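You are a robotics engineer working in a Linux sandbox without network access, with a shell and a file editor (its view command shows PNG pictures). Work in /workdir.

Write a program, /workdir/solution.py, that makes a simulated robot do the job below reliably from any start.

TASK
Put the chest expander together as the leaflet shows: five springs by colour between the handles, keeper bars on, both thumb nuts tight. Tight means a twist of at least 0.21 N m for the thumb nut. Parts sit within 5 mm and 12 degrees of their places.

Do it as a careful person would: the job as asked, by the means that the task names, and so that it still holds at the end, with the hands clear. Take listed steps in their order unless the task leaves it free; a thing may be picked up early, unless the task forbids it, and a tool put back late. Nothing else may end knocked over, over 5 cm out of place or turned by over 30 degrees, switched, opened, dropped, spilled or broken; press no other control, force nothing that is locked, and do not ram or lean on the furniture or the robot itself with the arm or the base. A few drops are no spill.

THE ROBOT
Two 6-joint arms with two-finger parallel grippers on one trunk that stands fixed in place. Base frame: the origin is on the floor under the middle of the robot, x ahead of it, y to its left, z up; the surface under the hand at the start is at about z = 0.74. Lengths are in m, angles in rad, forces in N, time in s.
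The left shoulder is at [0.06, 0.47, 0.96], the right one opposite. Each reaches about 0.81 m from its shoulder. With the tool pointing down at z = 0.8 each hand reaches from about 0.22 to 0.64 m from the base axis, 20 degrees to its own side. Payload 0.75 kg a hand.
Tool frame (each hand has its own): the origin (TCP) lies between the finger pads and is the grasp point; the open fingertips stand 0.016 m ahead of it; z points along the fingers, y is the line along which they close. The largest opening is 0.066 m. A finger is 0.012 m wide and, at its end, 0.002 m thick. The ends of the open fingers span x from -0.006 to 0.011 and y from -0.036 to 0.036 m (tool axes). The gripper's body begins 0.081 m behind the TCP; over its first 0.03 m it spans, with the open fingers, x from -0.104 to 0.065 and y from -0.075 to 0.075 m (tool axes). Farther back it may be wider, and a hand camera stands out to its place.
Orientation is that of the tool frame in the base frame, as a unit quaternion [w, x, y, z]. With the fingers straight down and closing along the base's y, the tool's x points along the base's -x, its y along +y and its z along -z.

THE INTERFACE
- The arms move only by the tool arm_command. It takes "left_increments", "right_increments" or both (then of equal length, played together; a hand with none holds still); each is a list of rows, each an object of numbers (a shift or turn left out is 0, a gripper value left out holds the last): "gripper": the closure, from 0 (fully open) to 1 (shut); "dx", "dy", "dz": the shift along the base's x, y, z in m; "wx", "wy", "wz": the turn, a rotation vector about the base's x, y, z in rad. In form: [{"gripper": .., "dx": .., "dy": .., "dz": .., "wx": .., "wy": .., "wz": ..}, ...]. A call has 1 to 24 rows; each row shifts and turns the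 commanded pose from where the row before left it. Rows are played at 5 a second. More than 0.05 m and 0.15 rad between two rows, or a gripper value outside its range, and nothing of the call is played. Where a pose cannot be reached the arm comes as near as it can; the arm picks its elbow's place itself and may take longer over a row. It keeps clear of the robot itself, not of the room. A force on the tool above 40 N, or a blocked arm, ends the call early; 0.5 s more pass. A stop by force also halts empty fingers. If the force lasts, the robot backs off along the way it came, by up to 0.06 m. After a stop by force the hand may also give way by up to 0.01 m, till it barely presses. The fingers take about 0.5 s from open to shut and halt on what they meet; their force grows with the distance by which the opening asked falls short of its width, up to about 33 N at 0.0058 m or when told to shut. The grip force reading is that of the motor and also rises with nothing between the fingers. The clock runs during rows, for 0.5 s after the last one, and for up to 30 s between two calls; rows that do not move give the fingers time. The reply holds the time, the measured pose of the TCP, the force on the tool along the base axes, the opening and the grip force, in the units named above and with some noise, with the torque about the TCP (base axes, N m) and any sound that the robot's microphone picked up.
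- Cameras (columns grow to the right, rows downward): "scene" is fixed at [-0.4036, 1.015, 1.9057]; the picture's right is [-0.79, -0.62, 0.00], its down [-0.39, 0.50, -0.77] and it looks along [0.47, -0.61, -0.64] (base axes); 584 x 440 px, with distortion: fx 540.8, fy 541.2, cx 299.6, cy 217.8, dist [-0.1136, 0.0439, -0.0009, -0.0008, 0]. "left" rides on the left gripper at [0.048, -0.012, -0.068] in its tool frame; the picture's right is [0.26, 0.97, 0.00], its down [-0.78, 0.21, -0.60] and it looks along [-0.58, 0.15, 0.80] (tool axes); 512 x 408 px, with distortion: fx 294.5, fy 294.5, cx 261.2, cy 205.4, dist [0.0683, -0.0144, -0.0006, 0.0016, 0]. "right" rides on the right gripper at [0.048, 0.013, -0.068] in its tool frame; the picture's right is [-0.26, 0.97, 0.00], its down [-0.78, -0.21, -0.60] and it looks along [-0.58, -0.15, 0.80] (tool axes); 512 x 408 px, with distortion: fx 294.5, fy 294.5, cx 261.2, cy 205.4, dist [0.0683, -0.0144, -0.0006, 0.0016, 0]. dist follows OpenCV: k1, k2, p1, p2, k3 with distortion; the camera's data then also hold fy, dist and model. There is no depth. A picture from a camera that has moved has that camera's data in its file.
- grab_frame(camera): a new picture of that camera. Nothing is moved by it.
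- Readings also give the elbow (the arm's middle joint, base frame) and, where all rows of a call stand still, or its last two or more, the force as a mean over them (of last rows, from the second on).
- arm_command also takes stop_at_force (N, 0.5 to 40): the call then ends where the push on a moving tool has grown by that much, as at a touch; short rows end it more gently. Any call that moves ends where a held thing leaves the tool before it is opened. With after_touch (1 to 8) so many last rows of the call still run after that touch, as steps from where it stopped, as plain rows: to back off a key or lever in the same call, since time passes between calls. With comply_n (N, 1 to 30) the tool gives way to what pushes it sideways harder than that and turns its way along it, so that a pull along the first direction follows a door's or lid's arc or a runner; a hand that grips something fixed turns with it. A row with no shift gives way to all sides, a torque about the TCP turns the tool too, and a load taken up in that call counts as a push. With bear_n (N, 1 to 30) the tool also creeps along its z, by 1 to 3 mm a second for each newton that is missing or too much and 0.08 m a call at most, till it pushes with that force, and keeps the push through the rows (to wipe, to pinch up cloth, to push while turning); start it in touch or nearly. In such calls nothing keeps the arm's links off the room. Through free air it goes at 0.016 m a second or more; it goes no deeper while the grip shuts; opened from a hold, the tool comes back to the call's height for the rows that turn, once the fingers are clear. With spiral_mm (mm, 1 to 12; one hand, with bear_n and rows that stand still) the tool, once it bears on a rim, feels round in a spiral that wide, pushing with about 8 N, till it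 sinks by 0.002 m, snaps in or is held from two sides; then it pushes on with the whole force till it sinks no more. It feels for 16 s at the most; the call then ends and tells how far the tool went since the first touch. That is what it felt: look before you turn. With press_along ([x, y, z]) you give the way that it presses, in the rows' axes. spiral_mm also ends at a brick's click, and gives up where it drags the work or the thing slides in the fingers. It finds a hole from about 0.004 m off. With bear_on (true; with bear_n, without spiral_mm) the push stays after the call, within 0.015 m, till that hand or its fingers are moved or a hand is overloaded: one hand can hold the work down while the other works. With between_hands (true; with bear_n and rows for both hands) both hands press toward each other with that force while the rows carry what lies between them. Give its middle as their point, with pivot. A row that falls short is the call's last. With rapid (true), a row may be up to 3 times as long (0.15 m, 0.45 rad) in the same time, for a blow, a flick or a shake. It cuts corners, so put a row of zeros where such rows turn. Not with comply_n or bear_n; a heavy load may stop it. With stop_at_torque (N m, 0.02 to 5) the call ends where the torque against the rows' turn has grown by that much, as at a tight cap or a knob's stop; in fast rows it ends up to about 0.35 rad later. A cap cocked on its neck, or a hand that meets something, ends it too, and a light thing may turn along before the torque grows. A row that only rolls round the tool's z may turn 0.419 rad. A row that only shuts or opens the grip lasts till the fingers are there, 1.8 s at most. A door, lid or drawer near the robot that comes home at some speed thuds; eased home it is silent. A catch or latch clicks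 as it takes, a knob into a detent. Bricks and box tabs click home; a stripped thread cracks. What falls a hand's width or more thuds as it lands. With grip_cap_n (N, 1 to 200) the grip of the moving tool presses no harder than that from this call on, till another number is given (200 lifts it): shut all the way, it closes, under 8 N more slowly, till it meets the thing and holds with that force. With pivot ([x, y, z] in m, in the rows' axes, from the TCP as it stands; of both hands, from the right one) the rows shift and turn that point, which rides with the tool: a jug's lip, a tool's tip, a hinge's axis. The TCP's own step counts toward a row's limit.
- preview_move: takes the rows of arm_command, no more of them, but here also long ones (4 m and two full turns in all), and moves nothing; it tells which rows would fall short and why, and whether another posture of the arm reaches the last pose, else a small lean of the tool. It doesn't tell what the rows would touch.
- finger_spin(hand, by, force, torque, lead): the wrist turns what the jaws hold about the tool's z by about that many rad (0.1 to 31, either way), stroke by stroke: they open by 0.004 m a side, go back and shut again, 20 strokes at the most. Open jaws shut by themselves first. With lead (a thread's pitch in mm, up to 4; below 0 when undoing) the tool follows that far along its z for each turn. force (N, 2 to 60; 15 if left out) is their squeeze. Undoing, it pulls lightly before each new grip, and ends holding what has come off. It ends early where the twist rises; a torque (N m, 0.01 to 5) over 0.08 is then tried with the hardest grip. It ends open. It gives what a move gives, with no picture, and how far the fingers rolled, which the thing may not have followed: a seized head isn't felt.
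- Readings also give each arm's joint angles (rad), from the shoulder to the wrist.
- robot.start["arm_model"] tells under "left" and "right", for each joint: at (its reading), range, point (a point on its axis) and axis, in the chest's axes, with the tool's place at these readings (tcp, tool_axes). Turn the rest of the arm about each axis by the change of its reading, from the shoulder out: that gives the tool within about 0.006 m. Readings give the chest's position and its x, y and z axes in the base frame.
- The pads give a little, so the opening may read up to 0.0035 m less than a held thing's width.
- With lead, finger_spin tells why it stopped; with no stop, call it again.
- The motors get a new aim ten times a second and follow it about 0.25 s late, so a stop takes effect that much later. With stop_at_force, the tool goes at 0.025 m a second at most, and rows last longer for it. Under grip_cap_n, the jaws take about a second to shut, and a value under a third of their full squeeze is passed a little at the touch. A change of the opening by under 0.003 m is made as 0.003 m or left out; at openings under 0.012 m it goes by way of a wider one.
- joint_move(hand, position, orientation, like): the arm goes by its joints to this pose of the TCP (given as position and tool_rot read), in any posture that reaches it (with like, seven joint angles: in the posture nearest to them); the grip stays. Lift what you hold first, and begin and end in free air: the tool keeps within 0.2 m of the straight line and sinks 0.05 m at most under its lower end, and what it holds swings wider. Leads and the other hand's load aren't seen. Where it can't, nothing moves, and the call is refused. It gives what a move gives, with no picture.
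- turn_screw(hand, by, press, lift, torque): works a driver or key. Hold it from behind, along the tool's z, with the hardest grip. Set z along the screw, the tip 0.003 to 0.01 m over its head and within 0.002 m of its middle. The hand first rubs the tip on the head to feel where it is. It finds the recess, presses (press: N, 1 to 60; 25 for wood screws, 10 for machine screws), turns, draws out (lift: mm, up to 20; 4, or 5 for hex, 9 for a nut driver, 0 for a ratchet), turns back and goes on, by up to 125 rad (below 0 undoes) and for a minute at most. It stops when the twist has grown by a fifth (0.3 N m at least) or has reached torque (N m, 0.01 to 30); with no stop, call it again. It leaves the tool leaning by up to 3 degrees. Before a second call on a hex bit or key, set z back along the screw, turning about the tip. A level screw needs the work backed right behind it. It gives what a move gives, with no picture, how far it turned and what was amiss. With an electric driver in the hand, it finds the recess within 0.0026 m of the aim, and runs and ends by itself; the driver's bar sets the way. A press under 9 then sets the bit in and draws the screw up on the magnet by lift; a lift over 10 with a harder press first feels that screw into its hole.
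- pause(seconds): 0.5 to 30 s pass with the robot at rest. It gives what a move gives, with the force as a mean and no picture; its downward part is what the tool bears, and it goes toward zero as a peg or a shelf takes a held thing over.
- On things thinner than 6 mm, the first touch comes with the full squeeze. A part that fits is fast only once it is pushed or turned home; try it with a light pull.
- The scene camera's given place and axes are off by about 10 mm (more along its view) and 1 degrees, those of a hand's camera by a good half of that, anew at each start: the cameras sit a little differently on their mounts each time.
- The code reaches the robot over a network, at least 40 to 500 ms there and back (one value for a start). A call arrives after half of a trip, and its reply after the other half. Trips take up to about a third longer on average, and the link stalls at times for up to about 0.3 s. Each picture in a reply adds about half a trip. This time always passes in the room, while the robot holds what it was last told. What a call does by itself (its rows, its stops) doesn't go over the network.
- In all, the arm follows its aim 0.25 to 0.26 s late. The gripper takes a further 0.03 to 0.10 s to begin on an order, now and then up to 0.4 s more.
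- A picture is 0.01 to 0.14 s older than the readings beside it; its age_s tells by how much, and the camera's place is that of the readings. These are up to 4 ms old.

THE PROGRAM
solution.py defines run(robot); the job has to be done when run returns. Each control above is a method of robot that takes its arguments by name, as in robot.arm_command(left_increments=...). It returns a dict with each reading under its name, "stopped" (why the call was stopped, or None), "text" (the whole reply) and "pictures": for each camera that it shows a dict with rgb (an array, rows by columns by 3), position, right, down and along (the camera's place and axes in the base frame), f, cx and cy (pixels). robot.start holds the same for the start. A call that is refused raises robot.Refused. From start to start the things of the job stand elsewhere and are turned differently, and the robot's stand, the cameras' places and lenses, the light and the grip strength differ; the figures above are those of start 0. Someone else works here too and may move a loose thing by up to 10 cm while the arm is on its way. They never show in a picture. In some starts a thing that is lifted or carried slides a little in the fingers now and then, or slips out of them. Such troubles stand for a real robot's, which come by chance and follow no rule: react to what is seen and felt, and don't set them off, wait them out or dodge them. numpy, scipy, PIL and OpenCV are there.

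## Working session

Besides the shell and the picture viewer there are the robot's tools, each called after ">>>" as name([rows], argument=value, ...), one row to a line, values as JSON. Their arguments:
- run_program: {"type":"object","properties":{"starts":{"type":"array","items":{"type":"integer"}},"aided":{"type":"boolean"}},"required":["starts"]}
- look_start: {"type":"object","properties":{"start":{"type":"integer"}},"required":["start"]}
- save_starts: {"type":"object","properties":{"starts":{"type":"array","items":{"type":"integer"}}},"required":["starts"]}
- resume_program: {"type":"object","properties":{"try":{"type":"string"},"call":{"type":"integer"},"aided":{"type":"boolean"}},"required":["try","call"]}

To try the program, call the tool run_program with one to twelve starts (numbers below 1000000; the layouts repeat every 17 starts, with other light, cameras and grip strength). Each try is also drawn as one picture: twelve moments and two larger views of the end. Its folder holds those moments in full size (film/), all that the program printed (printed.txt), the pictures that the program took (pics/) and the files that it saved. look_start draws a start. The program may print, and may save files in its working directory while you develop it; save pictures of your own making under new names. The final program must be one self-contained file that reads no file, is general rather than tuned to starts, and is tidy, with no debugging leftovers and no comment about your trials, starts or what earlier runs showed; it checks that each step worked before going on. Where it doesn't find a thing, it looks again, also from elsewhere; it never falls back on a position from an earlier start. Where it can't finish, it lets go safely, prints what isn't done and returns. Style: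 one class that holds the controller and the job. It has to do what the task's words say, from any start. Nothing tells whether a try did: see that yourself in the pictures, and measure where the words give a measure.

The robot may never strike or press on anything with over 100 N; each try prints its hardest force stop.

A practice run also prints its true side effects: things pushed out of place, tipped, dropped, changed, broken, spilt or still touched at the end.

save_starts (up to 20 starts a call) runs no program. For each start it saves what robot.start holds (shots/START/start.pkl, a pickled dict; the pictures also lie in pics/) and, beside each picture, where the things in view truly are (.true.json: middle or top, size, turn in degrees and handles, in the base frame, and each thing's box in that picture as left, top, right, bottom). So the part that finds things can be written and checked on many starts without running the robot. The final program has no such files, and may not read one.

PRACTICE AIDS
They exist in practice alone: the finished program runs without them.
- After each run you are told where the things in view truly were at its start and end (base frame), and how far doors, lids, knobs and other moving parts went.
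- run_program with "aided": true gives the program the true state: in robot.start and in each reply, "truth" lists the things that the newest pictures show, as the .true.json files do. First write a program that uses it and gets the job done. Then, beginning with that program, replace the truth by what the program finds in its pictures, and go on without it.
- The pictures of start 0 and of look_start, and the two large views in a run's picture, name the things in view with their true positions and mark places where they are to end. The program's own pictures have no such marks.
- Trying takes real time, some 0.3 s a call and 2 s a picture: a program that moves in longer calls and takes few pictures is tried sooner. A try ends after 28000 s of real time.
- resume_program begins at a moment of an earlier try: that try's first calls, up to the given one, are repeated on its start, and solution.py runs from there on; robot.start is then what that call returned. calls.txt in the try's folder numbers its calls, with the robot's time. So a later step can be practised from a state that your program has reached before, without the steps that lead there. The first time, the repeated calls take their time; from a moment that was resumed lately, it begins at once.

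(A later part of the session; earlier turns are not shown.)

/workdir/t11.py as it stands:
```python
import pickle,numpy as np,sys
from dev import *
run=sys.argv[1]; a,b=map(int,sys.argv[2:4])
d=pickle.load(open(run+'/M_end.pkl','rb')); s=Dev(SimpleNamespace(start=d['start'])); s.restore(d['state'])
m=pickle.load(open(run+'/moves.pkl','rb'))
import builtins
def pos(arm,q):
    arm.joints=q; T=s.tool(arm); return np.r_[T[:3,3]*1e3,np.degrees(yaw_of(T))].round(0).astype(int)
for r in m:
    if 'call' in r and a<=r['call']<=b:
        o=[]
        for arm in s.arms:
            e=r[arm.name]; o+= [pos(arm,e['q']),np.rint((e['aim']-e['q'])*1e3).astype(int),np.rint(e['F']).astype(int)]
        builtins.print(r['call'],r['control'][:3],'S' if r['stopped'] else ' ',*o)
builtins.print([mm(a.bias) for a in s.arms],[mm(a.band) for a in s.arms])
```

```bash
cd /workdir; cat src/f_job.py | head -330
```

```text
    # -------------------------------------------------------------- handles, springs and keepers

    def watch(self, arm):
        """Points an arm's camera along the springs, from beyond the pegs of its handle."""
        handle = arm.handle.pose
        pose = self.viewpoint(arm, carry(handle, (0, 0, 0.02)), 0.2, yaw_of(handle) + np.pi, (0.4, 0.25))
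        if pose is None:
            raise RuntimeError("the handle is out of reach")
        if np.abs(twist(inverse(pose) @ self.tool(arm)) / ([0.015] * 3 + [0.1] * 3)).max() > 1:
            self.travel(arm, pose)

    def inspect(self, *parts):
        """Looks at both handles and at these parts from both ends of the expander."""
        unseen = self.handles + list(parts)
        for arm in self.arms:
            self.watch(arm)
            self.grip(arm, self.OPEN)
            self.look(arm, *self.handles, *parts)
            unseen = [part for part in unseen if id(part) not in self.view.fits]
        self.miss_parts(unseen)

    @staticmethod
    def miss_parts(parts):
        for part in parts:
            part.missing = not part.holder
        if parts:
            raise RuntimeError(f"a {parts[0].name} cannot be made out")

    def first_place(self):
        return self.site @ flat(0.12, 0, 0, np.pi)

    def put_first(self):
        """Lays the first handle at the site, which is chosen anew by all that has been seen so far."""
        self.site = self.choose_site()
        self.bring(self.handles[0], self.first_place, self.left, 0.001)
        if not self.handles[0].missing:
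            self.relate(self.handles[0])

    def is_first_laid(self):
        """Whether the first handle is at the site and leaves room for the second; each try asks for less room."""
        middle = self.level(self.handles[0].pose) @ flat(0.12, 0, 0)
        return (self.off(self.handles[0], self.first_place()) < 0.015
                and self.room(middle[:2, 3], yaw_of(middle)) > 0.004 - 0.001 * self.tries["the first handle"])

    def facing(self):
        """The second handle's place."""
        return self.level(self.handles[0].pose) @ flat(0.24, 0, 0, np.pi)

    def pegs(self, spring):
        """Where the spring's eyes belong: right, then left."""
        y = 0.028 * (self.springs.index(spring) - 2)
        return np.array([carry(arm.handle.pose, (0, arm.side * y, 0.01125)) for arm in (self.right, self.left)])

    def span(self, spring):
        """By how much the spring's pegs are farther apart than its eyes."""
        return np.linalg.norm(np.diff(self.pegs(spring), axis=0)) - 0.24

    def mismatch(self):
        """How far the pegs are from a spring's length apart; sideways counts half."""
        second, place = self.handles[1].pose, self.facing()
        return max(*[abs(self.span(spring)) for spring in self.springs], np.linalg.norm((second - place)[:3, 3]) / 2,
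                   0.02 * abs(wrap(yaw_of(second) - yaw_of(place))))

    def seat(self, part):
        """The part's pose in the finished expander."""
        if part in self.springs:
            right, left = self.pegs(part)
            return flat(*(left + right) / 2, np.arctan2(*(left - right)[1::-1]))
        lot, height = (self.keepers, 0.0125) if part in self.keepers else (self.nuts, 0.022)
        return self.level(self.handles[lot.index(part)].pose) @ flat(0, 0, height)

    def is_seated(self, part):
        """Whether a part is on its pegs; a nut may still be high on its stud."""
        if part not in self.parts:
            return True
        if part.pose is None or part.holder:
            return False
        if part in self.springs:
            eyes = carry(part.pose, EYES)
            return min(np.linalg.norm(order - self.pegs(part), axis=1).max() for order in (eyes, eyes[::-1])) < 0.005
        if part in self.nuts:
            x, y, z = (inverse(self.seat(part)) @ part.pose)[:3, 3]
            return np.hypot(x, y) < 0.004 and z < 0.0098
        return self.off(part, self.seat(part)) < 0.004

    def way_to_seat(self, part, arm):
        """The way for an arm to take a part straight to its seat: nuts held upright, springs by their right end."""
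        seat = self.seat(part)

        def suits(hold, end):
            if part in self.springs:
                return (inverse(seat) @ end @ hold.pose)[0, 3] < 0
            return not hold.lean and (part in self.keepers or not hold.tilt)

        return self.best_way(part, seat, [arm], suits)

    def in_the_way(self, part):
        work = self.footprint([SimpleNamespace(model=WHOLE)], [self.site])
        return (self.footprint([part], margin=0.01) & work).any()

    def park(self, part, arm):
        spot = self.parking(part, arm)
        self.bring(part, lambda: spot, arm)

    def mate(self, part, arm, marks, entry, depth, bite):
        """Picks a part and lowers it over its pegs, from the entry's height over its seat to the depth, bite by bite."""
        way, other = self.way_to_seat(part, arm), self.other(arm)
        if way is None:
            raise RuntimeError("it is out of reach")
        turned = inverse(self.seat(part)) @ way.goal
        handles, seen = (arm.handle, (other if part in self.springs else arm).handle), set()
        self.pick(part, way)
        if part not in self.nuts:
            self.watch(other)

        def goal(rise):
            return self.carrying(arm, self.seat(part) @ turned, rise)

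        def gaps():
            return carry(self.place(part), marks) - carry(self.seat(part) @ turned, marks)

        def observe(what, *needed):
            seen.discard(id(part))
            self.check_hold(arm, arm.handle)
            seen.update(self.view.fits)
            if part not in self.nuts:
                self.look(other, part, *self.handles)
                seen.update(self.view.fits)
            self.report(what, part, mm(gaps()).ravel(), six(part.pose @ arm.hold.pose))
            self.miss_parts([thing for thing in (part, *needed) if id(thing) not in seen])
            if abs(self.tool(arm)[2, 2]) < 0.85 or abs(part.pose[1, 2]) > 0.35:
                raise RuntimeError("it sits askew in the hand")
            if part in self.springs and abs(self.span(part)) > 0.003:
                raise RuntimeError("the handles have shifted")

        self.travel(arm, goal(entry + 0.02), pace=0.6)
        for _ in range(4):
            observe("over")
            self.move(arm, goal(entry + 0.007), pace=0.5)
            for _ in range(3):
                self.settle(arm, goal(entry + 0.003), 0.001, carry(part.pose, marks), tries=6)
                observe("hover", *handles)
                if np.linalg.norm(gaps()[:, :2], axis=1).max() < 0.0017:
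                    break
            self.settle(arm, goal(entry + 0.003), 0.0007, carry(part.pose, marks), 0.002)
            aside = np.eye(4)
            for k in range(8):
                target = max(depth, min(gaps()[:, 2].mean(), entry) - bite)
                self.nudge(arm, aside @ goal(target), carry(part.pose, marks), touch=True, pace=0.1)
                height = gaps()[:, 2].mean()
                self.report("lowered", part, mm(gaps()).ravel(), self.reply[arm.name + "_contact_force"])
                if height < depth + 0.003:
                    break
                if height > target + 0.6 * bite:
                    aside = frame(turn((0, 0, 2.4 * k))[0] * 0.0004 * np.sqrt(k))
                    self.settle(arm, aside @ goal(height + 0.002), 0.0007, carry(part.pose, marks), tries=4)
            self.doubt[part.at, part.at] += self.slid(part, 0.5)
            observe("down")
            if np.linalg.norm(gaps()[:, :2], axis=1).max() < 0.004 and gaps()[:, 2].max() < depth + 0.0043 and (
                    part in self.springs or self.place(part)[2, 2] > 0.99):
                return
            self.move(arm, raised(self.tool(arm), entry + 0.012 - gaps()[:, 2].min()), pace=0.4)
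        raise RuntimeError("it does not go on")

    def put_on(self, part, arm, marks, entry):
        self.mate(part, arm, marks, entry, 0.002, 0.006)
        self.let_go(arm)
        part.missing = not self.look(arm, part, *self.handles)
        self.report("sits", part, six(inverse(self.seat(part)) @ part.pose), self.is_seated(part), mm(self.mismatch()))

    def put_spring(self, spring):
        self.put_on(spring, self.right, EYES, 0.023 if spring is self.springs[2] else 0.012)

    def put_keeper(self, arm):
        """Puts a keeper bar on, if all springs prove to be on. What is then fixed needs no place of its own."""
        if all(keeper in self.parts for keeper in self.keepers):
            self.inspect(*self.springs)
            self.report("inspected", arm.keeper, [self.is_seated(spring) for spring in self.springs])
            if not all(map(self.is_seated, self.springs)):
                raise RuntimeError("a spring is off its pegs")
        if not self.is_seated(arm.keeper):
            self.put_on(arm.keeper, arm, HOLES, 0.0205)
        if arm.keeper.missing or not self.is_seated(arm.keeper):
            raise RuntimeError("it does not lie on its pegs")
        self.parts.remove(arm.keeper)
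        arm.handle.model = self.barred
        if self.other(arm).keeper not in self.parts:
            self.table &= ~self.footprint(self.springs, margin=0.02)
            self.parts = [part for part in self.parts if part not in self.springs]

    # -------------------------------------------------------------------------------- the nuts

    def start_nut(self, arm):
        """Sets a nut on its stud and gives it a first turn while pressing."""
        self.mate(arm.nut, arm, np.zeros((1, 3)), 0.0115, 0.0055, 0.003)
        self.hand_over(arm.nut, None)
        arm.part = None
        if self.tool(arm)[2, 2] < -0.995:
            self.roll(arm, min(self.wound(arm) + 2.9, 2.0), 0.25)
        self.grip(arm, 0.048)
        self.rise(arm)
        self.shake([arm.handle], 0.002)
        self.shake([arm.nut], 0.002, 0.002)
        arm.nut.missing = not self.look(arm, arm.nut, arm.handle)
        self.report("started", arm.nut, six(inverse(self.seat(arm.nut)) @ arm.nut.pose))

    def steady(self, arm):
        """Holds a handle by its grip, so that the other hand can turn a nut against it."""
        way = self.best_way(arm.handle, arm.handle.pose, [arm], lambda hold, end: not hold.tilt and not hold.lean)
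        if way is None:
            raise RuntimeError("the handle is out of reach")
        self.grasp(arm.handle, way)
        arm.part = None
        self.relax(arm)

    def tie(self, arm):
        """Tells the filter that a nut sits upright on its stud."""
        def expect():
            rates = self.place_rates(arm.nut) - self.place_rates(arm.handle)
            return inverse(arm.handle.pose) @ arm.nut.pose, adjoint(inverse(arm.nut.pose)) @ rates

        pose = expect()[0]
        self.fuse(expect, flat(0, 0, pose[2, 3], yaw_of(pose)), spread(1 / 0.0003, 1 / 0.0003, 0, 1 / 0.01, 1 / 0.01, 0))

    def jostle(self, arm, held=False):
        """Allows for a nut and its handle having moved together; while held, the nut has followed the fingers."""
        shift = frame((carry(self.tool(arm), self.NUT) - arm.nut.pose[:3, 3]) * (held, held, 0))
        arm.nut.pose, arm.handle.pose = shift @ arm.nut.pose, shift @ arm.handle.pose
        self.shake([arm.nut], 0.003, 0.0015)
        self.shake([arm.handle], 0.003)
        self.rests(arm.handle, TABLE, 0.001)
        self.tie(arm)

    def see_nut(self, arm):
        """Looks at a nut on its stud, or at least at its handle."""
        if not self.look(arm, arm.nut, arm.handle) and id(arm.handle) not in self.view.fits:
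            self.miss_parts([arm.nut, arm.handle])
        self.check_nut(arm)

    def check_nut(self, arm):
        if not self.is_seated(arm.nut):
            arm.down = False
            raise RuntimeError("it is not on its stud")
        self.tie(arm)

    def height(self, nut):
        return (nut.pose - self.seat(nut))[2, 3]

    def nut_pose(self, arm, yaw):
        """The tool pose for turning a nut, with the fingertips clear of the keeper."""
        x, y, z = self.seat(arm.nut)[:3, 3]
        return downward((x, y, max(z, arm.nut.pose[2, 3])), yaw) @ frame(-self.NUT)

    def take_nut(self, arm, wound, force):
        """Winds the open hand back, centres it on the nut and shuts it."""
        self.roll(arm, self.wound(arm) - wound)
        self.see_nut(arm)
        goal = self.nut_pose(arm, yaw_of(self.tool(arm)))
        self.settle(arm, goal, 0.0012, tries=6)
        self.relax(arm)
        self.report("take", arm.nut, mm(self.height(arm.nut)), mm(carry(inverse(self.tool(arm)), arm.nut.pose[:3, 3])), six(arm.handle.pose), self.lap())
        if np.linalg.norm(self.miss(arm, goal)) > 0.005:
            raise RuntimeError("the fingers do not get to it")
        self.grip(arm, 0.0, grip_cap_n=force)
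        if not 0.021 < arm.width < 0.03:
            raise RuntimeError("the fingers missed it")

    def leave_nut(self, arm):
        self.jostle(arm, held=True)
        self.release(arm)

    def come_to_nut(self, arm):
        """Takes hold of the far handle with the other hand, and lowers the open fingers round a nut."""
        self.steady(self.other(arm))
        yaw = yaw_of(arm.handle.pose) + np.pi
        self.travel(arm, raised(self.nut_pose(arm, yaw), 0.02))
        self.grip(arm, 0.048)
        arm.drag = arm.drag or np.mean([self.inch(arm) for _ in range(10)])
        self.jostle(arm)
        self.see_nut(arm)
        self.move(arm, raised(self.nut_pose(arm, yaw), 0.003), pace=0.5)

    def hands_off(self, arm):
        """Lets go of the far handle, lifts both hands and looks at the expander and the nut."""
        self.rise(self.other(arm))
        self.rise(arm)
        self.jostle(arm)
        self.rests(arm.handle, TABLE)
        self.inspect(arm.nut)
        self.check_nut(arm)
        self.report("square", arm.nut, mm(self.height(arm.nut)), mm(self.skew(arm)), mm(self.skew(self.other(arm))), mm(self.span(self.springs[2])))

    def run_down(self, arm):
        """Turns a nut stroke by stroke with a light grip until it bears on the keeper. Keeps the stud in its place."""
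        self.come_to_nut(arm)
        home, low = self.level(arm.handle.pose), 0
        for _ in range(14):
            self.take_nut(arm, 2.9, 20)
            height = self.height(arm.nut)
            aside = carry(inverse(home), carry(self.tool(arm), self.NUT))[1]
            shift = -aside * home[:3, 1] * (abs(aside) > 0.004) - (0, 0, 0.003 * (height > 0.0063))
            if shift.any():
                self.nudge(arm, frame(shift) @ self.tool(arm), touch=True, pace=0.5)
            stopped = self.roll(arm, self.wound(arm) + 2.9, 0.25, stop_at_torque=0.07)
            self.report("stroke", arm.nut, mm(shift), mm(self.miss(arm, self.nut_pose(arm, 0))), self.wound(arm), arm.width, self.tq(arm))
            self.leave_nut(arm)
            low += height < 0.0015
            if stopped or low > 2:
                break
        self.hands_off(arm)
        arm.down = self.height(arm.nut) < 0.0025
        if not arm.down:
            raise RuntimeError("it does not run down")

    def skew(self, arm):
        """How far the other handle's stud lies beside the middle line of an arm's handle."""
        return (inverse(self.level(self.place(arm.handle))) @ self.place(self.other(arm).handle))[1, 3]

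    def square(self, arm):
        """Takes up the play of the eyes, which sets the handles parallel. The first nut to be tight also fixes
        the angle of the springs, so until then the holding hand steers that angle. Gives the skew it has reached."""
        other = self.other(arm)
        push = self.place(other.handle)[:3, 0] * (0.008 if other.tight else -0.008)
        for _ in range(2):
            self.nudge(other, frame(push) @ self.tool(other), touch=True, pace=0.4)
            self.report("drawn", arm.nut, six(self.place(other.handle)), mm(self.miss(arm, self.nut_pose(arm, 0))), self.reply[other.name + "_contact_force"], self.reply[arm.name + "_contact_force"])
        for _ in range(0 if other.tight else 5):
            for hand in self.arms:
                self.doubt[hand.at_play, hand.at_play] += np.diag(self.PLAY ** 2)       # the links give under the pull
```

```bash
cd /workdir; cat src/f_job.py | tail -n +331; cat src/z_dev.py src/x4.py build.py
```

```text
            self.look(other, other.handle)
            self.jostle(arm, held=True)
            self.see_nut(arm)
            self.report("skew", arm.nut, mm(self.skew(arm)), mm(self.skew(other)), mm(carry(inverse(self.tool(arm)), arm.nut.pose[:3, 3])))
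            if id(arm.handle) not in self.view.fits or abs(self.skew(arm) - self.bent) < 0.0015:
                break
            self.roll(other, np.clip(0.8 * (self.bent - self.skew(arm)) / 0.325, -0.1, 0.1), 0.03)
        return self.skew(arm)

    def inch(self, arm):
        """Turns the wrist on by a little and gives its motor's torque."""
        self.roll(arm, 0.06, still=2)
        return -chain(arm, arm.joints)[0][:3, 2] @ self.reply[arm.name + "_moment"]

    def tighten(self, arm):
        """Turns the held nut in until the twist is ample or the fingers slip. Gives the greatest twist."""
        readings, twists, pulling = [], np.zeros(1), True
        while self.wound(arm) > -2.9 and not arm.adrift and arm.width > 0.021:
            readings.append(self.inch(arm) - arm.drag)
            twists = np.convolve(readings, np.ones(3) / 3)
            if twists.max() > 1.7 * self.TWIST or (twists > 0.8 * self.TWIST).sum() >= 10:
                break
            if pulling and twists.max() > 0.6 * self.TWIST:
                self.relax(self.other(arm))
                pulling = False
        self.report("tightened", arm.nut, arm.drag, np.round(readings, 2), twists.max(), self.wound(arm), arm.width)
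        return twists.max()

    def fasten(self, arm):
        """Backs a nut off, squares the expander and tightens the nut."""
        self.come_to_nut(arm)
        self.take_nut(arm, 1.0, 200)
        self.roll(arm, -1.5, 0.15)
        reached = self.square(arm)
        greatest = self.tighten(arm)
        self.leave_nut(arm)
        self.hands_off(arm)
        if greatest < 1.2 * self.TWIST or self.height(arm.nut) > 0.003:
            arm.down = greatest > 0.5 * self.TWIST and self.height(arm.nut) < 0.003
            raise RuntimeError("it does not get tight")
        error = self.skew(arm) - self.SPARE
        if not self.other(arm).tight and abs(error) > self.leeway:
            self.bent, self.leeway = np.clip(0.7 * (reached - error), -0.006, 0.006), self.leeway * 1.2
            raise RuntimeError("the expander is out of square")
        arm.tight = True

    def turning_place(self, arm):
        """A place on an arm's emptied board where the hand has room to tilt sideways, along the pose's x."""
        middle = self.boards[self.arms.index(arm)].pose[:3, 3]
        spot = min((middle + (x, arm.side * 0.04, BOARD) for x in np.linspace(-0.06, 0.06, 5)),
                   key=lambda spot: abs(self.distance(arm, spot[:2]) - 0.43))
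        return flat(*spot, np.arctan2(*(spot - arm.points[1])[1::-1]) + arm.side * 1.3)

    def turn_up(self, arm):
        """Takes a tumbled nut to a turning place, or there tips it back by up to a quarter turn."""
        nut, model = arm.nut, arm.nut.model
        if self.distance(arm, self.turning_place(arm)[:2, 3]) > 0.52:
            arm = self.other(arm)
        spot = self.turning_place(arm)
        if not model.period:
            self.forget(nut, flat(*nut.pose[:3, 3], yaw_of(spot)), self.shaken(nut, 0.002, 0.001))
        if np.linalg.norm((nut.pose - spot)[:3, 3]) > 0.03 or abs(wrap(yaw_of(nut.pose) - yaw_of(spot))) > 0.35:
            self.bring(nut, lambda: spot, arm)
            return
        self.pick(nut, SimpleNamespace(arm=arm, hold=model.slanted))
        middle = frame((0, 0, model.middle * 1e-3))
        goal = nut.home @ middle @ frame(rotation=(0, -min(model.angle, 1.38), 0)) @ inverse(middle)
        goal = raised(goal, nut.home[2, 3] - carry(goal, model.points)[:, 2].min())
        self.move(arm, self.carrying(arm, goal, 0.03), pace=0.6)
        self.check_hold(arm)
        self.move(arm, self.carrying(arm, goal, 0.005), pace=0.5)
        self.settle(arm, self.carrying(arm, goal, 0.0005), 0.005, height=0.001, tries=5)
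        self.report("tipped", nut, six(inverse(goal) @ self.place(nut)), self.reply[arm.name + "_contact_force"])
        self.let_go(arm)
        self.find(nut, afresh=True)
        self.report("now", nut, nut.model.angle, six(nut.pose))

    # --------------------------------------------------------------------------------- the job

    def plan(self):
        """Finds all parts, chooses where to build and gives each arm the handle, keeper and nut of its end."""
        self.survey()
        self.handles.sort(key=lambda handle: handle.pose[1, 3])
        self.relate(self.handles[0])
        self.site = self.choose_site()
        for lot in (self.keepers, self.nuts):
            lot.sort(key=lambda part: -self.distance(self.right, part.pose[:2, 3]))
        for arm, handle, keeper, nut in zip(self.arms, self.handles, self.keepers, self.nuts):
            arm.handle, arm.keeper, arm.nut = handle, keeper, nut

    def steps(self):
        """The steps that are not done, as name, part and action, in the leaflet's order."""
        first, second = self.handles
        bare = all(keeper in self.parts for keeper in self.keepers)
        loose = [k for k in (2, 1, 3, 0, 4) if bare and not self.is_seated(self.springs[k])]
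        if loose and self.mismatch() > (0.0017 if len(loose) == 5 else 0.0024):
            if len(loose) == 5 and not self.is_first_laid():
                yield "the first handle", first, self.put_first
            yield "the second handle", second, partial(self.bring, second, self.facing, self.right, 0.0007, True)
        for arm in self.arms:
            for part in (arm.keeper, arm.nut):
                if not self.is_seated(part) and (loose and self.in_the_way(part)
                                                 or not part.model.angle and not self.way_to_seat(part, arm)):
                    yield f"fetching the {arm.name} {part.name}", part, partial(self.park, part, arm)
        for k in loose:
            yield f"spring {k + 1} ({self.springs[k].name})", self.springs[k], partial(self.put_spring, self.springs[k])
        for arm in self.arms:
            if arm.keeper in self.parts:
                yield f"the {arm.name} keeper bar", arm.keeper, partial(self.put_keeper, arm)
        for arm in self.arms:
            if arm.nut.model.angle:
                yield f"turning up the {arm.name} thumb nut", arm.nut, partial(self.turn_up, arm)
            if not arm.down and not self.is_seated(arm.nut):
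                yield f"putting on the {arm.name} thumb nut", arm.nut, partial(self.start_nut, arm)
            if not arm.down:
                yield f"running down the {arm.name} thumb nut", arm.nut, partial(self.run_down, arm)
            if not arm.tight:
                yield f"tightening the {arm.name} thumb nut", arm.nut, partial(self.fasten, arm)

    def empty_hands(self):
        """Brings both hands up, open and empty; what they hold is laid down."""
        for arm in self.arms:
            self.rise(arm)
            part = arm.part
            if part and arm.width < arm.hold.width - 0.006:
                self.hand_over(part, None)
                arm.part, part.missing = None, True
            elif part:
                home = self.slot() if part in self.springs else part.home
                home = min(self.alike(part, home), key=lambda pose: strain(arm, self.carrying(arm, pose)))
                self.lay(arm, lambda: home)
            if arm.width < self.OPEN - 0.004:
                self.grip(arm, self.OPEN)
        for arm in self.arms:
            if arm.adrift:
                self.rest(arm)

    def slot(self):
        """A free place on the rails of the spring board."""
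        slots = [self.boards[1].pose @ flat(0, 0.042 * k, 0.01925) for k in range(-2, 3)]
        others = np.array([spring.pose[:3, 3] for spring in self.springs if spring.pose is not None and not spring.holder])
        return max(slots, key=lambda slot: np.linalg.norm(others - slot[:3, 3], axis=1).min())

    def next_step(self, failures):
        """Finds whatever has gone missing and does the first step that is not done."""
        self.empty_hands()
        if self.site is None:
            self.plan()
        _, suspect, _ = self.undone[0]
        if failures % 3 == 2 and suspect in self.parts:
            for arm in self.arms:
                self.doubt[arm.at_offsets, arm.at_offsets] += np.eye(6) * 0.005 ** 2
            self.find(suspect, afresh=True)
        for part in self.parts:
            if part.pose is None or part.missing:
                self.find(part)
        self.undone = list(self.steps())
        for name, _, action in self.undone[:1]:
            print("Next:", name)
            self.tries[name] += 1
            action()

    def work(self):
        failures = 0
        while self.undone and failures < 10 and max(self.tries.values(), default=0) < 16:
            failures = 0 if self.attempt(partial(self.next_step, failures)) else failures + 1
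        for action in (self.empty_hands, self.empty_hands, partial(self.rest, self.left), partial(self.rest, self.right)):
            self.attempt(action)
        names = [name for name, _, _ in self.undone]
        print("Not done: " + ", ".join(names) if names else "The chest expander is put together.")

    def attempt(self, action):
        """Tells whether the action went through."""
        try:
            action()
        except (RuntimeError, self.robot.Refused) as trouble:
            print("Trouble:", trouble)
            return False
        return True


import pickle, time, traceback, builtins
_log=open('log.txt','w') if __name__!='dev' else None
def print(*a):
    builtins.print(*a,file=_log,flush=True)
T0=time.time()
np.set_printoptions(suppress=True, linewidth=220)
def overlay(job,view,scale=1):
    im=cv2.resize(np.clip(view.image,0,255).astype(np.uint8),None,fx=scale,fy=scale,interpolation=cv2.INTER_CUBIC)
    job.stage(view)
    for p in job.parts:
        if p.pose is None: continue
        T=inverse(job.camera(view.arm))@job.place(p); ch=outline(p.model,inverse(T)[:3,3]); P=carry(T,p.model.points[ch]); P=P[job.in_sight(view,P,view.things)]
        for u in project(view,P): im[min(int((u[1]+.5)*scale),im.shape[0]-1),min(int((u[0]+.5)*scale),im.shape[1]-1)]=(0,255,0) if id(p) in view.fits else (255,0,255)
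    return im
def mm(x): return (np.asarray(x)*1e3).round(1)
def six(T): t=twist(T); return np.r_[t[:3]*1e3,np.degrees(t[3:])].round(1)
OLD_GAINS={}
class Dev(Expander):
    calls=0; looks=0; moves=None; keep=True
    def __init__(s,robot):
        super().__init__(robot); s._models=[p.model for p in s.parts]+[s.barred]+s.attitudes[1:]
    def state(s):
        d={k:v for k,v in s.__dict__.items() if k not in('robot','view','moves','reply','_models','keep','undone','start0','limit','attitudes')}
        import io
        f=io.BytesIO(); p=pickle.Pickler(f); big={id(q):('model',i) for i,q in enumerate(s._models)}; big.update({id(a.grid):('grid',i) for i,a in enumerate(s.arms)})
        p.persistent_id=lambda o: big.get(id(o)); p.dump(d); return f.getvalue()
    def restore(s,b):
        import io
        u=pickle.Unpickler(io.BytesIO(b)); u.persistent_load=lambda k: s._models[k[1]] if k[0]=='model' else s.arms[k[1]].grid
        s.__dict__.update(u.load())
        for a in s.arms:
            if not hasattr(a,'gains'): a.gains=OLD_GAINS.get(a.name)
    def call(s,control,**a):
        s.calls+=1; r=super().call(control,**a)
        if s.moves is None: s.moves=[]
        s.moves.append(dict(call=s.calls,control=control,stopped=r['stopped'],**{a.name:dict(q=a.joints,aim=a.aim,bias=a.bias,F=r[a.name+'_contact_force'],M=r[a.name+'_moment'],part=bool(a.part)) for a in s.arms}))
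        if r['stopped']: print('  STOP',s.calls,r['stopped'][:200])
        if 'sound' in r['text'].lower() or 'heard' in r['text'].lower(): print('  SOUND',s.calls,[l for l in r['text'].split('\n') if 'sound' in l.lower() or 'heard' in l.lower()])
        return r
    def drive(s,arm,target,*a,**k):
        q0=arm.joints; ok=super().drive(arm,target,*a,**k)
        if s.moves is None: s.moves=[]
        s.moves.append(dict(h=arm.name,q0=q0,q=arm.joints,aim=arm.aim,target=target,a=a,bias=arm.bias,band=arm.band,k=k,F=s.reply[arm.name+'_contact_force']))
        return ok
    def develop(s,arm,picture):
        s.calls+=1; s.looks+=1
        if s.keep: pickle.dump(dict(state=s.state(),arm=arm.name,picture=picture),open(f'L{s.calls:04d}.pkl','wb'))
        return super().develop(arm,picture)
    def study(s,v,wanted=()):
        ok=super().study(v,wanted)
        print(f'   L{s.calls}',v.arm.name[0],'ok' if ok else 'FAIL',' '.join(f"{'*' if p in wanted else ''}{p.name[:2]}"+(f"{v.fits[id(p)].support*100:.0f}/{getattr(v.fits[id(p)],'level','n')}/{getattr(v.fits[id(p)],'surprise',0):.0f}" if id(p) in v.fits else '--') for p in s.parts if id(p) in v.fits or p in wanted))
        cv2.imwrite(f'L{s.calls:04d}.jpg',overlay(s,v)[...,::-1],[1,92]); return ok
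    def report(s,what,part,*a): print(s.calls,what,part.name,*a)
    limit=7000
    def next_step(s,failures):
        if time.time()-T0>s.limit: raise TimeoutError('dev limit')
        s.mark(str(s.calls)); finish(s); print('STEP',s.lap()); super().next_step(failures)
    def plan(s):
        super().plan(); print('site',six(s.site)); cv2.imwrite('map.png',draw_map(s)[...,::-1])
    def tq(s,arm): return round(-float(chain(arm,arm.joints)[0][:3,2]@s.reply[arm.name+'_moment']),3)
    def lap(s): return f"t {s.reply['clock']:.0f} wall {time.time()-T0:.0f}"
    def mark(s,name):
        pickle.dump(dict(state=s.state(),start={k:v for k,v in s.start0.items() if k!='truth'}),open(f'M_{name}.pkl','wb')); print('MARK',name,s.calls,'t',s.reply['clock'])
def begin(robot,resume=None,cls=None):
    cls=cls or Dev
    if resume:
        old_gains(resume.rsplit('/',1)[0]); d=pickle.load(open(resume,'rb')); job=cls(SimpleNamespace(start=d['start'])); job.restore(d['state']); job.robot=robot; job.start0=d['start']
        job.call('pause',seconds=0.5)
    else:
        job=cls(robot); job.start0=robot.start; pickle.dump(robot.start,open('start.pkl','wb'))
    return job
def finish(job): pickle.dump(job.moves,open('moves.pkl','wb'))

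def draw_map(s,extra=()):
    im=np.zeros(s.table.shape+(3,),np.uint8); im[s.table]=(120,120,120); im[s.footprint(s.boards)]=(200,180,130); im[s.footprint([p for p in s.parts if p not in s.boards and not p.holder])]=(255,60,60)
    for e in extra: im[e]=(60,200,255)
    for a in s.arms: cv2.circle(im,tuple(np.rint((a.points[1][:2]-MAP_CORNER)/MAP_PITCH).astype(int)),int(0.595/MAP_PITCH),(0,255,0),1)
    return im.transpose(1,0,2)[::-1,::-1]
def old_gains(run):
    import glob
    OLD_GAINS.clear()
    for f in sorted(glob.glob(run+'/L*.pkl'))[:14]:
        d=pickle.load(open(f,'rb'))
        if d['arm'] not in OLD_GAINS: OLD_GAINS[d['arm']]=white_balance(d['picture']['rgb'].astype(np.float32))
def load(run,n,cls=None):
    old_gains(run)
    d=pickle.load(open(f'{run}/L{n:04d}.pkl','rb')); s=(cls or Dev)(SimpleNamespace(start=pickle.load(open(run+'/start.pkl','rb')))); s.restore(d['state']); s.keep=False
    arm=s.left if d['arm']=='left' else s.right
    return s,Expander.develop(s,arm,d['picture'])
def run(robot):
    s=begin(robot); s.keep=True
    try: s.work()
    except Exception: traceback.print_exc()
    s.mark('end'); finish(s); builtins.print('UNDONE',[u[0] for u in s.undone],s.lap())
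import sys
def build(files,out):
    open(out,'w').write(''.join(open('src/'+f).read() for f in files))
if __name__=='__main__':
    import glob,os
    core=sorted(os.path.basename(f) for f in glob.glob('src/[a-f]_*.py'))
    build(core,'core.py'); build(core+['z_dev.py'],'dev.py')
    if len(sys.argv)>1: build(core+sys.argv[1:],'solution.py')
```

```bash
cd /workdir; rm -rf tmp/src_1600; cp -r src tmp/src_1600; cat t31.py t32.py t33.py t25.py; grep -n "stopover\|Trouble\|SOUND" runs/027_start206/log.txt | head; grep -n -B12 -A6 "STOP" runs/027_start209/log.txt | grep -v "^.*   L[0-9]" | cut -c1-260 | head -120 | grep -v "stroke\|take " | tail -60
```

```text
import pickle,sys,numpy as np
np.set_printoptions(linewidth=200)
for run in sys.argv[1:]:
    m=[r for r in pickle.load(open(run+'/moves.pkl','rb')) if 'call' in r]
    print(run,'resets',[r['call'] for r in m if r['control']=='joint_move'])
    for k in range(0,len(m),len(m)//9):
        seg=m[k:k+len(m)//9]
        print('  ',seg[0]['call'],*[np.rint(np.median([r[a]['aim']-r[a]['q'] for r in seg],0)*1e3).astype(int) for a in ('left','right')])
import sys,glob
from dev import *
import dev
dev.print=lambda *a: None
run=sys.argv[1]; ims=[]
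for n in map(int,sys.argv[2:]):
    s,v=load(run,n); arm=v.arm
    f=SimpleNamespace(name="fingers", model=finger_shape(arm.width), pose=np.eye(4), holder=arm, at=None)
    im=cv2.resize(np.clip(v.image*1.5,0,255).astype(np.uint8),None,fx=1.5,fy=1.5,interpolation=cv2.INTER_CUBIC)
    T=inverse(arm.mount); ch=outline(f.model,inverse(T)[:3,3])
    for u in project(v,carry(T,f.model.points[ch])):
        cv2.circle(im,(int((u[0]+.5)*1.5),int((u[1]+.5)*1.5)),1,(255,0,0),-1)
    ims.append(im)
    s0=Dev(SimpleNamespace(start=pickle.load(open(run+'/start.pkl','rb')))); a0=s0.left if arm.name=='left' else s0.right
    builtins.print(n,arm.name,round(arm.width,4),six(inverse(a0.mount)@arm.mount),mm(np.sqrt(np.diag(s.doubt)[arm.at_mount])),mm(arm.offsets))
cv2.imwrite('tmp/m.png',np.vstack([np.hstack(ims[i:i+2]) for i in range(0,len(ims),2)])[...,::-1])
from t25 import *
run=sys.argv[1]
d=pickle.load(open(run+'/M_end.pkl','rb')); s=Dev(SimpleNamespace(start=d['start'])); s.restore(d['state']); s.reply=d['start']
p=s.springs[int(sys.argv[2])]; builtins.print(six(p.pose))
st=s.grasp_frame(p)
for arm in s.arms:
    c,g=s.ways(arm,p,st,s.seat(p))
    for cost,h,e in zip(c,p.model.holds,g):
        if h.tilt in(0,0.45): builtins.print(arm.name,mm(h.pose[0,3]),h.tilt,round(cost,2),round(float(strain(arm,st@h.pose)),2),(inverse(s.seat(p))@e@h.pose)[0,3]<0,s.crowded(p,st@h.pose,h.width+0.008))
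import sys,glob,re
from dev import *
import dev
dev.print=lambda *a: None
def loadM(run,k=1):
    ms=sorted(int(x) for x in re.findall(r'M_(\d+)',' '.join(glob.glob(run+'/M_*.pkl'))))
    if len(ms)<=k: return None
    d=pickle.load(open(f'{run}/M_{ms[k]}.pkl','rb')); s=Dev(SimpleNamespace(start=d['start'])); s.restore(d['state']); s.reply=d['start']
    return s if s.site is not None else None
if __name__=='__main__':
  ims=[]
  for run in sorted(glob.glob('runs/02[24]_start*'),key=lambda r:int(r.split('start')[1])%17):
    s=loadM(run)
    if not s: continue
    old=s.site; s.site=s.choose_site()
    d=[s.distance(a,carry(s.site,(a.side*0.12,0,0))[:2]) for a in s.arms]; g=[s.distance(a,carry(s.site,(a.side*0.205,0,0))[:2]) for a in s.arms]
    builtins.print(run[5:],int(run.split('start')[1])%17,six(old)[[0,1,5]],six(s.site)[[0,1,5]],mm(d),mm(g),[mm(s.distance(s.left,k.pose[:2,3])) for k in s.keepers])
    im=np.ascontiguousarray(draw_map(s,[s.footprint([SimpleNamespace(model=WHOLE)],[s.site])])[20:,40:-40]); cv2.putText(im,run[5:],(5,15),0,0.5,(255,255,255)); ims.append(im)
  while len(ims)%4: ims.append(ims[0]*0)
  cv2.imwrite('tmp/m.png',np.vstack([np.hstack(ims[i:i+4]) for i in range(0,len(ims),4)])[...,::-1])
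20:Trouble: it has been moved
36:80 stopover handle left [372.  -4. 740.   0.   0. 180.] 0 0
71:177 stopover keeper bar left [352.  20. 740.   0.   0.   0.] 0 0
76:Trouble: stopped in row 3 (left hand): the held thing left the tool; the commanded pose is now the measured one
82:202 stopover keeper bar left [352.  20. 740.   0.   0.   0.] 0 0
105:260 stopover thumb nut left [356.   0. 740.   0.   0. -60.] 0 0
281:Trouble: it does not lie on its pegs
413:Trouble: the expander is out of square
444:Trouble: the expander is out of square
483:  SOUND 1182 ['heard: thud, thud']
327:  STOP 760 stopped in row 18 (left hand): the torque grew by the amount asked; the commanded pose is now the measured one
330-775 rejected thumb nut True 2 1.9 0.71 0.87
332-775 square thumb nut -0.1 -3.3 -5.9 3.3
333-MARK 775 775 t 1120.0
--
391-963 square thumb nut -5.4 -2.5 -9.7 2.4
392-Trouble: the expander is out of square
393-MARK 963 963 t 1373.0
394-STEP t 1373 wall 2237
396-Next: tightening the left thumb nut
399-983 gripped handle 24.6 [-0.8  1.1  1.  -0.2 -0.2  0.2]
403:  STOP 998 stopped in row 1 (left hand): the force on the tool passed its limit at 40 N (the readings are from after the stop); the commanded pose is now the measured one
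404-Trouble: stopped in row 1 (left hand): the force on the tool passed its limit at 40 N (the readings are from after the stop); the commanded pose is now the measured one
405-MARK 998 998 t 1427.3
406-STEP t 1427 wall 2384
407-Next: tightening the left thumb nut
--
549:  STOP 1401 stopped in row 12 (right hand): the torque grew by the amount asked; the commanded pose is now the measured one
553-1416 square thumb nut -1.0 9.8 1.1 2.4
554-MARK 1416 1416 t 2005.2
555-STEP t 2005 wall 3666
```

```bash
cd /workdir; sed -n 325,470p runs/027_start209/log.txt | cut -c1-250; python3 t11.py runs/027_start209 984 1000 | cut -c1-220
```

```text
   L757 l ok *ha77/0/1 *th86/1/3
758 take thumb nut 1.9 [ 2.4 -0.6 21.5] [321.9 123.9 740.4  -0.1   0.2 -92.7] t 1087 wall 1567
  STOP 760 stopped in row 18 (left hand): the torque grew by the amount asked; the commanded pose is now the measured one
760 stroke thumb nut [-0. -0. -0.] [[2.2 1.6 0.9]] -1.157 0.0254 -0.26
   L770 l ok *ha76/0/1 *ha94/0/2 *th87/0/1
775 rejected thumb nut True 2 1.9 0.71 0.87
   L775 r ok *ha92/0/2 *ha76/0/1 *th--
775 square thumb nut -0.1 -3.3 -5.9 3.3
MARK 775 775 t 1120.0
STEP t 1120 wall 1618
Next: tightening the left thumb nut
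   L781 r ok *ha91/0/0
   L784 r ok *ha96/0/2
790 gripped handle 24.6 [-1.4  1.4 -1.3 -0.  -0.6 -0.1]
   L796 l ok ha78/0/1 *ha87/0/2 *th86/0/2
   L800 l ok *ha82/0/2 *th84/1/2
803 take thumb nut 0.7 [ 3.1  0.6 21.6] [320.4 127.4 739.6   0.4   0.4 -90.5] t 1161 wall 1681
806 drawn thumb nut [ 314.  -118.6  738.2   -0.5    1.7   90.6] [[ 5.2 -0.5  0.6]] [-1.6, 0.6, -0.3] [-0.4, 1.5, -0.2]
807 drawn thumb nut [ 313.  -121.1  738.2   -0.4    2.4   91. ] [[ 4.8 -2.2  0.6]] [-4.1, 2.0, -0.3] [-1.0, 1.1, 0.7]
   L809 r ok *ha94/0/3
   L811 l ok *ha75/0/1 *th86/0/2
811 skew thumb nut -10.3 -13.1 [ 3.4 -0.1 20.7]
   L814 r ok *ha94/0/1
   L816 l ok *ha73/0/1 *th87/1/2
816 skew thumb nut -8.0 -7.7 [ 4.  -0.1 19.9]
   L819 r ok *ha94/0/1
   L821 l ok *ha73/0/1 *th90/0/3
821 skew thumb nut -6.2 -4.0 [ 3.7 -0.1 20.1]
   L824 r ok *ha95/0/1
   L826 l ok *ha75/0/1 *th91/1/2
826 skew thumb nut -3.1 0.3 [ 3.9 -0.1 19.9]
   L829 r ok *ha93/0/0
   L831 l ok *ha79/0/1 *th90/0/3
831 skew thumb nut -1.0 3.1 [ 3.7 -0.1 20.1]
862 tightened thumb nut 0.12091879839843667 [ 0.06 -0.   -0.    0.02 -0.04 -0.02 -0.01 -0.07 -0.06  0.07  0.04 -0.   -0.03 -0.07 -0.03 -0.03  0.02  0.01  0.17  0.13  0.06  0.12  0.29  0.24  0.21  0.33  0.29  0.32  0.46  0.39] 0.3879362486865665 0.73 
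   L873 l ok *ha75/0/2 *ha92/0/1 *th87/0/1
878 rejected thumb nut True 2 2.3 0.69 0.72
   L878 r ok *ha94/0/2 *ha75/0/1 *th--
878 square thumb nut -0.3 13.6 8.7 2.9
Trouble: the expander is out of square
MARK 878 878 t 1260.0
STEP t 1260 wall 1931
Next: tightening the left thumb nut
   L882 r ok *ha97/0/1
   L885 r ok *ha97/0/1
895 gripped handle 24.6 [ 0.3  1.   1.2 -0.4 -0.7  0.4]
   L901 l ok ha77/0/1 *ha86/0/2 *th87/0/2
   L905 l ok *ha86/0/3 *th91/1/2
907 take thumb nut 1.0 [ 3.1 -0.  22.1] [320.6 122.8 740.    0.5   0.2 -93.9] t 1296 wall 2020
910 drawn thumb nut [ 316.3 -122.5  739.4    0.1    1.1   87.4] [[3.  1.8 1.2]] [-1.6, 2.3, 0.6] [-2.7, 3.6, -1.4]
911 drawn thumb nut [ 314.9 -123.6  739.2    0.3    1.5   87.5] [[2.9 0.7 1.4]] [-0.2, 5.1, 0.6] [-3.0, 3.0, -2.1]
   L913 r ok *ha93/0/3
   L915 l ok *ha82/0/1 *th86/0/2
915 skew thumb nut 7.1 5.3 [ 4.3 -0.1 21.5]
   L918 r ok *ha94/0/1
   L920 l ok *ha82/0/1 *th87/0/2
920 skew thumb nut 3.3 0.0 [ 4.3 -0.1 21.5]
   L923 r ok *ha94/0/1
   L925 l ok *ha78/0/1 *th92/1/2
925 skew thumb nut -3.1 -7.1 [ 4.7 -0.1 20.9]
   L928 r ok *ha94/0/1
   L930 l ok *ha77/0/1 *th92/1/2
930 skew thumb nut -4.7 -8.8 [ 4.8 -0.  20.8]
947 tightened thumb nut 0.12091879839843667 [-0.01 -0.02  0.01  0.02  0.08  0.11  0.09  0.15  0.24  0.23  0.24  0.28  0.22  0.3   0.37  0.5 ] 0.3903417151127494 1.559 0.0252
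   L958 l ok *ha75/0/1 *ha93/0/1 *th86/0/1
   L963 r ok *ha96/0/1 *ha75/0/1 *th76/2/2
963 square thumb nut -5.4 -2.5 -9.7 2.4
Trouble: the expander is out of square
MARK 963 963 t 1373.0
STEP t 1373 wall 2237
   L967 l ok pa100/0/1 ha84/0/2 *th86/n/0
Next: tightening the left thumb nut
   L971 r ok *ha97/0/1
   L974 r ok *ha97/0/2
983 gripped handle 24.6 [-0.8  1.1  1.  -0.2 -0.2  0.2]
   L989 l ok ha78/0/1 *ha84/0/1 *th87/0/2
   L993 l ok *ha81/0/2 *th86/1/2
995 take thumb nut 0.4 [ 2.2 -2.1 20.6] [318.5 118.9 739.8  -0.1   0.2 -90.8] t 1422 wall 2355
  STOP 998 stopped in row 1 (left hand): the force on the tool passed its limit at 40 N (the readings are from after the stop); the commanded pose is now the measured one
Trouble: stopped in row 1 (left hand): the force on the tool passed its limit at 40 N (the readings are from after the stop); the commanded pose is now the measured one
MARK 998 998 t 1427.3
STEP t 1427 wall 2384
Next: tightening the left thumb nut
   L1011 r ok *ha98/0/1
   L1014 r ok *ha97/0/1
1021 gripped handle 24.6 [-0.1  0.3 -0.3  0.6  0.1 -0. ]
   L1028 l ok ha77/0/0 *ha89/2/4 *th91/1/5
   L1032 l ok *ha84/0/2 *th88/0/2
1039 take thumb nut 1.0 [ 5.5 -5.2 21.1] [328.5 107.3 739.6   0.4   0.1 -91. ] t 1484 wall 2520
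Trouble: the fingers do not get to it
MARK 1039 1039 t 1483.8
STEP t 1484 wall 2520
Next: tightening the left thumb nut
   L1048 r ok *ha98/0/1
   L1051 r ok *ha97/0/1
1057 gripped handle 24.6 [0.7 0.1 0.5 0.  0.5 0. ]
   L1063 l ok ha76/0/0 *ha83/0/1 *th92/0/3
   L1067 l ok *ha84/0/2 *th92/1/2
1069 take thumb nut 0.8 [ 4.9 -2.4 20.7] [329.6 108.9 739.7  -0.1   0.3 -91.1] t 1522 wall 2618
1072 drawn thumb nut [ 320.8 -137.6  739.2   -0.     1.3   89.4] [[2.8 4.  0.6]] [-3.6, 0.2, 0.2] [-5.2, 7.9, 2.4]
1073 drawn thumb nut [ 318.7 -141.   738.9    0.2    2.5   89.5] [[2.3 1.6 0. ]] [-5.0, 0.8, -2.2] [-6.0, 8.2, 1.3]
   L1075 r ok *ha94/1/2
   L1077 l ok *ha77/0/2 *th90/0/2
1077 skew thumb nut -7.0 -7.6 [ 8.5  0.1 20.8]
   L1080 r ok *ha94/0/1
   L1082 l ok *ha76/0/3 *th92/0/3
1082 skew thumb nut -6.7 -6.9 [ 8.6  0.1 20.6]
   L1085 r ok *ha94/0/0
   L1087 l ok *ha76/0/3 *th91/0/2
1087 skew thumb nut -5.7 -2.8 [ 8.6  0.2 20.7]
   L1090 r ok *ha94/0/0
   L1092 l ok *ha75/0/3 *th92/0/2
1092 skew thumb nut -2.5 1.5 [ 8.6  0.2 20.6]
   L1095 r ok *ha94/0/0
   L1097 l ok *ha74/0/3 *th90/0/2
1097 skew thumb nut -0.5 3.7 [ 8.5  0.1 20.6]
1111 tightened thumb nut 0.12091879839843667 [0.04 0.07 0.08 0.1  0.1  0.18 0.16 0.2  0.23 0.28 0.33 0.38 0.36] 0.3578543761518844 1.843 0.0252
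   L1122 l ok *ha75/0/1 *ha92/0/3 *th88/0/1
1127 rejected thumb nut True 2 2.7 0.71 0.66
   L1127 r ok *ha94/0/1 *ha76/0/1 *th--
1127 square thumb nut -0.2 2.8 4.4 3.6
MARK 1127 1127 t 1600.0
STEP t 1600 wall 2774
Next: putting on the right thumb nut
   L1131 r ok *th91/0/2
   L1134 r ok *th90/0/0
1142 gripped thumb nut 26.1 [-0.3  0.2 -1.4 -0.3  0.1  0.3]
   L1149 r ok *ha92/0/1 *th94/0/2
1149 held thumb nut 26.1 [ 0.6  0.3  0.1 -0.   1.  -0.4]
1149 over thumb nut [ 1.9  0.  33.6] [ 0.6  0.3  0.1 -0.   1.  -0.4]
   L1153 r ok *ha82/0/2 *th95/0/1
1153 held thumb nut 26.1 [ 0.6  0.3 -0.   0.   1.2 -0.4]
1153 hover thumb nut [-0.7 -0.9 14.3] [ 0.6  0.3 -0.   0.   1.2 -0.4]
1156 lowered thumb nut [ 1.   1.7 12.9] [-2.8, -1.6, 8.5]
1161 lowered thumb nut [ 0.7  1.4 13.3] [-6.2, -8.2, 9.6]
1166 lowered thumb nut [ 0.3  0.9 12.7] [-5.7, -7.4, 8.9]
1168 lowered thumb nut [ 0.9  1.2 12.6] [-0.3, -2.5, 9.4]
1171 lowered thumb nut [ 1.1  0.8 12.6] [-6.0, -7.3, 8.5]
1174 lowered thumb nut [-1.   0.5 12.2] [-7.3, -9.5, 11.6]
1177 lowered thumb nut [ 1.1  1.8 12.6] [-2.9, -2.7, 10.4]
1180 lowered thumb nut [-0.1  0.6 12.1] [-2.9, -2.2, 9.6]
   L1186 r ok *ha85/0/2 *th94/0/2
1186 held thumb nut 25.1 [-0.2  0.3 -0.1  0.4  3.  -0.3]
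1186 down thumb nut [ 0.1  0.7 16.7] [-0.2  0.3 -0.1  0.4  3.  -0.3]
   L1189 r ok *ha92/0/2 *th94/0/1
1189 held thumb nut 25.1 [-0.2  0.4 -0.1  0.5  3.1 -0.3]
984 arm   [260 117 946 159] [  2 -14  -8   0  -1   6] [-2  2  0] [ 314 -209  764 -180] [ -8 -23  -4   2  -1  -3] [ 0 -1  0]
985 arm   [319 114 840  89] [-11  -9 -11   5  -4 -12] [-5  6  2] [ 314 -209  764 -180] [ -8 -23  -4   3   0  -5] [-1  0  2]
986 arm   [318 115 804  89] [-10  -5   1   3  -2  -8] [ 1 -3  4] [ 314 -209  764 -180] [ -8 -23  -4   3   0  -5] [-1  0  1]
987 arm   [318 115 804  89] [-10  -6   1   3  -1  -8] [-1 -1  3] [ 314 -209  764 -180] [ -8 -23  -4   3   0  -5] [-1  0  0]
988 pau   [318 115 803  89] [-10  -8   1   3  -1  -8] [0 0 4] [ 314 -209  764 -180] [ -8 -23  -4   3   0  -5] [-1 -1  1]
990 arm   [317 116 789  89] [-5  0  1 -3 -3  0] [ 1 -1  4] [ 314 -209  764 -180] [ -8 -23  -4   3   0  -5] [ 0 -1  0]
991 arm   [ 317  119  784 -178] [ -5 -11  -1   2  -1   9] [-3  4  2] [ 314 -209  764 -180] [ -8 -23  -4   3   0  -5] [ 0 -1  0]
992 pau   [ 316  119  784 -178] [ -5 -11  -1   2  -3   3] [-1  2  2] [ 314 -209  764 -180] [ -8 -23  -4   3   0  -5] [ 0 -1  1]
994 arm   [ 320  120  783 -178] [ -5 -19  -5   4  -4   0] [-1  2  1] [ 314 -209  764 -180] [ -8 -23  -4   3   0  -5] [1 0 1]
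995 arm   [ 319  121  783 -178] [ -5 -18  -5   4  -8  -5] [-3  4  1] [ 314 -209  764 -180] [ -8 -23  -4   3   0  -5] [-1  0  1]
996 arm   [ 319  121  783 -178] [ -5 -18  -3   4  -8  -5] [-4  5  0] [ 315 -209  764 -180] [ -8 -23  -4   3   2  -6] [-1 -1  0]
997 arm   [327 133 783 -92] [ 21 -16  -9  14 -24   8] [-2  8  6] [ 319 -217  764  179] [ 13 -23  -6  14  -8 -10] [ 3 -5  4]
998 arm S [324 130 784 -92] [ 14 -16  -7  12 -25   1] [-2  1  0] [ 320 -221  764  179] [  0 -12  -6   0  -6   0] [3 0 2]
999 arm   [330 140 784 -91] [ 16 -18  -5  13 -19  -1] [ 1 -2 -1] [ 320 -221  764  179] [  0 -12  -6   0  -6   0] [3 0 2]
1000 arm   [330 140 784 -91] [ 16 -18  -5  13 -21   2] [-1 -2  0] [ 321 -221  764  179] [  0 -12  -6   2  -6  -2] [3 1 3]
[array([ 31.5, -11.3, -24. ,   5.6,  26.1,  29.7]), array([ -0.1, -19. ,  -7. ,   2.1,   1.3,  -0.6])] [array([ 3.5, 12. ,  7.2,  1.5,  2.2,  1.5]), array([ 4.9, 13.3,  8.9,  1.5,  2.6,  2.8])]
```

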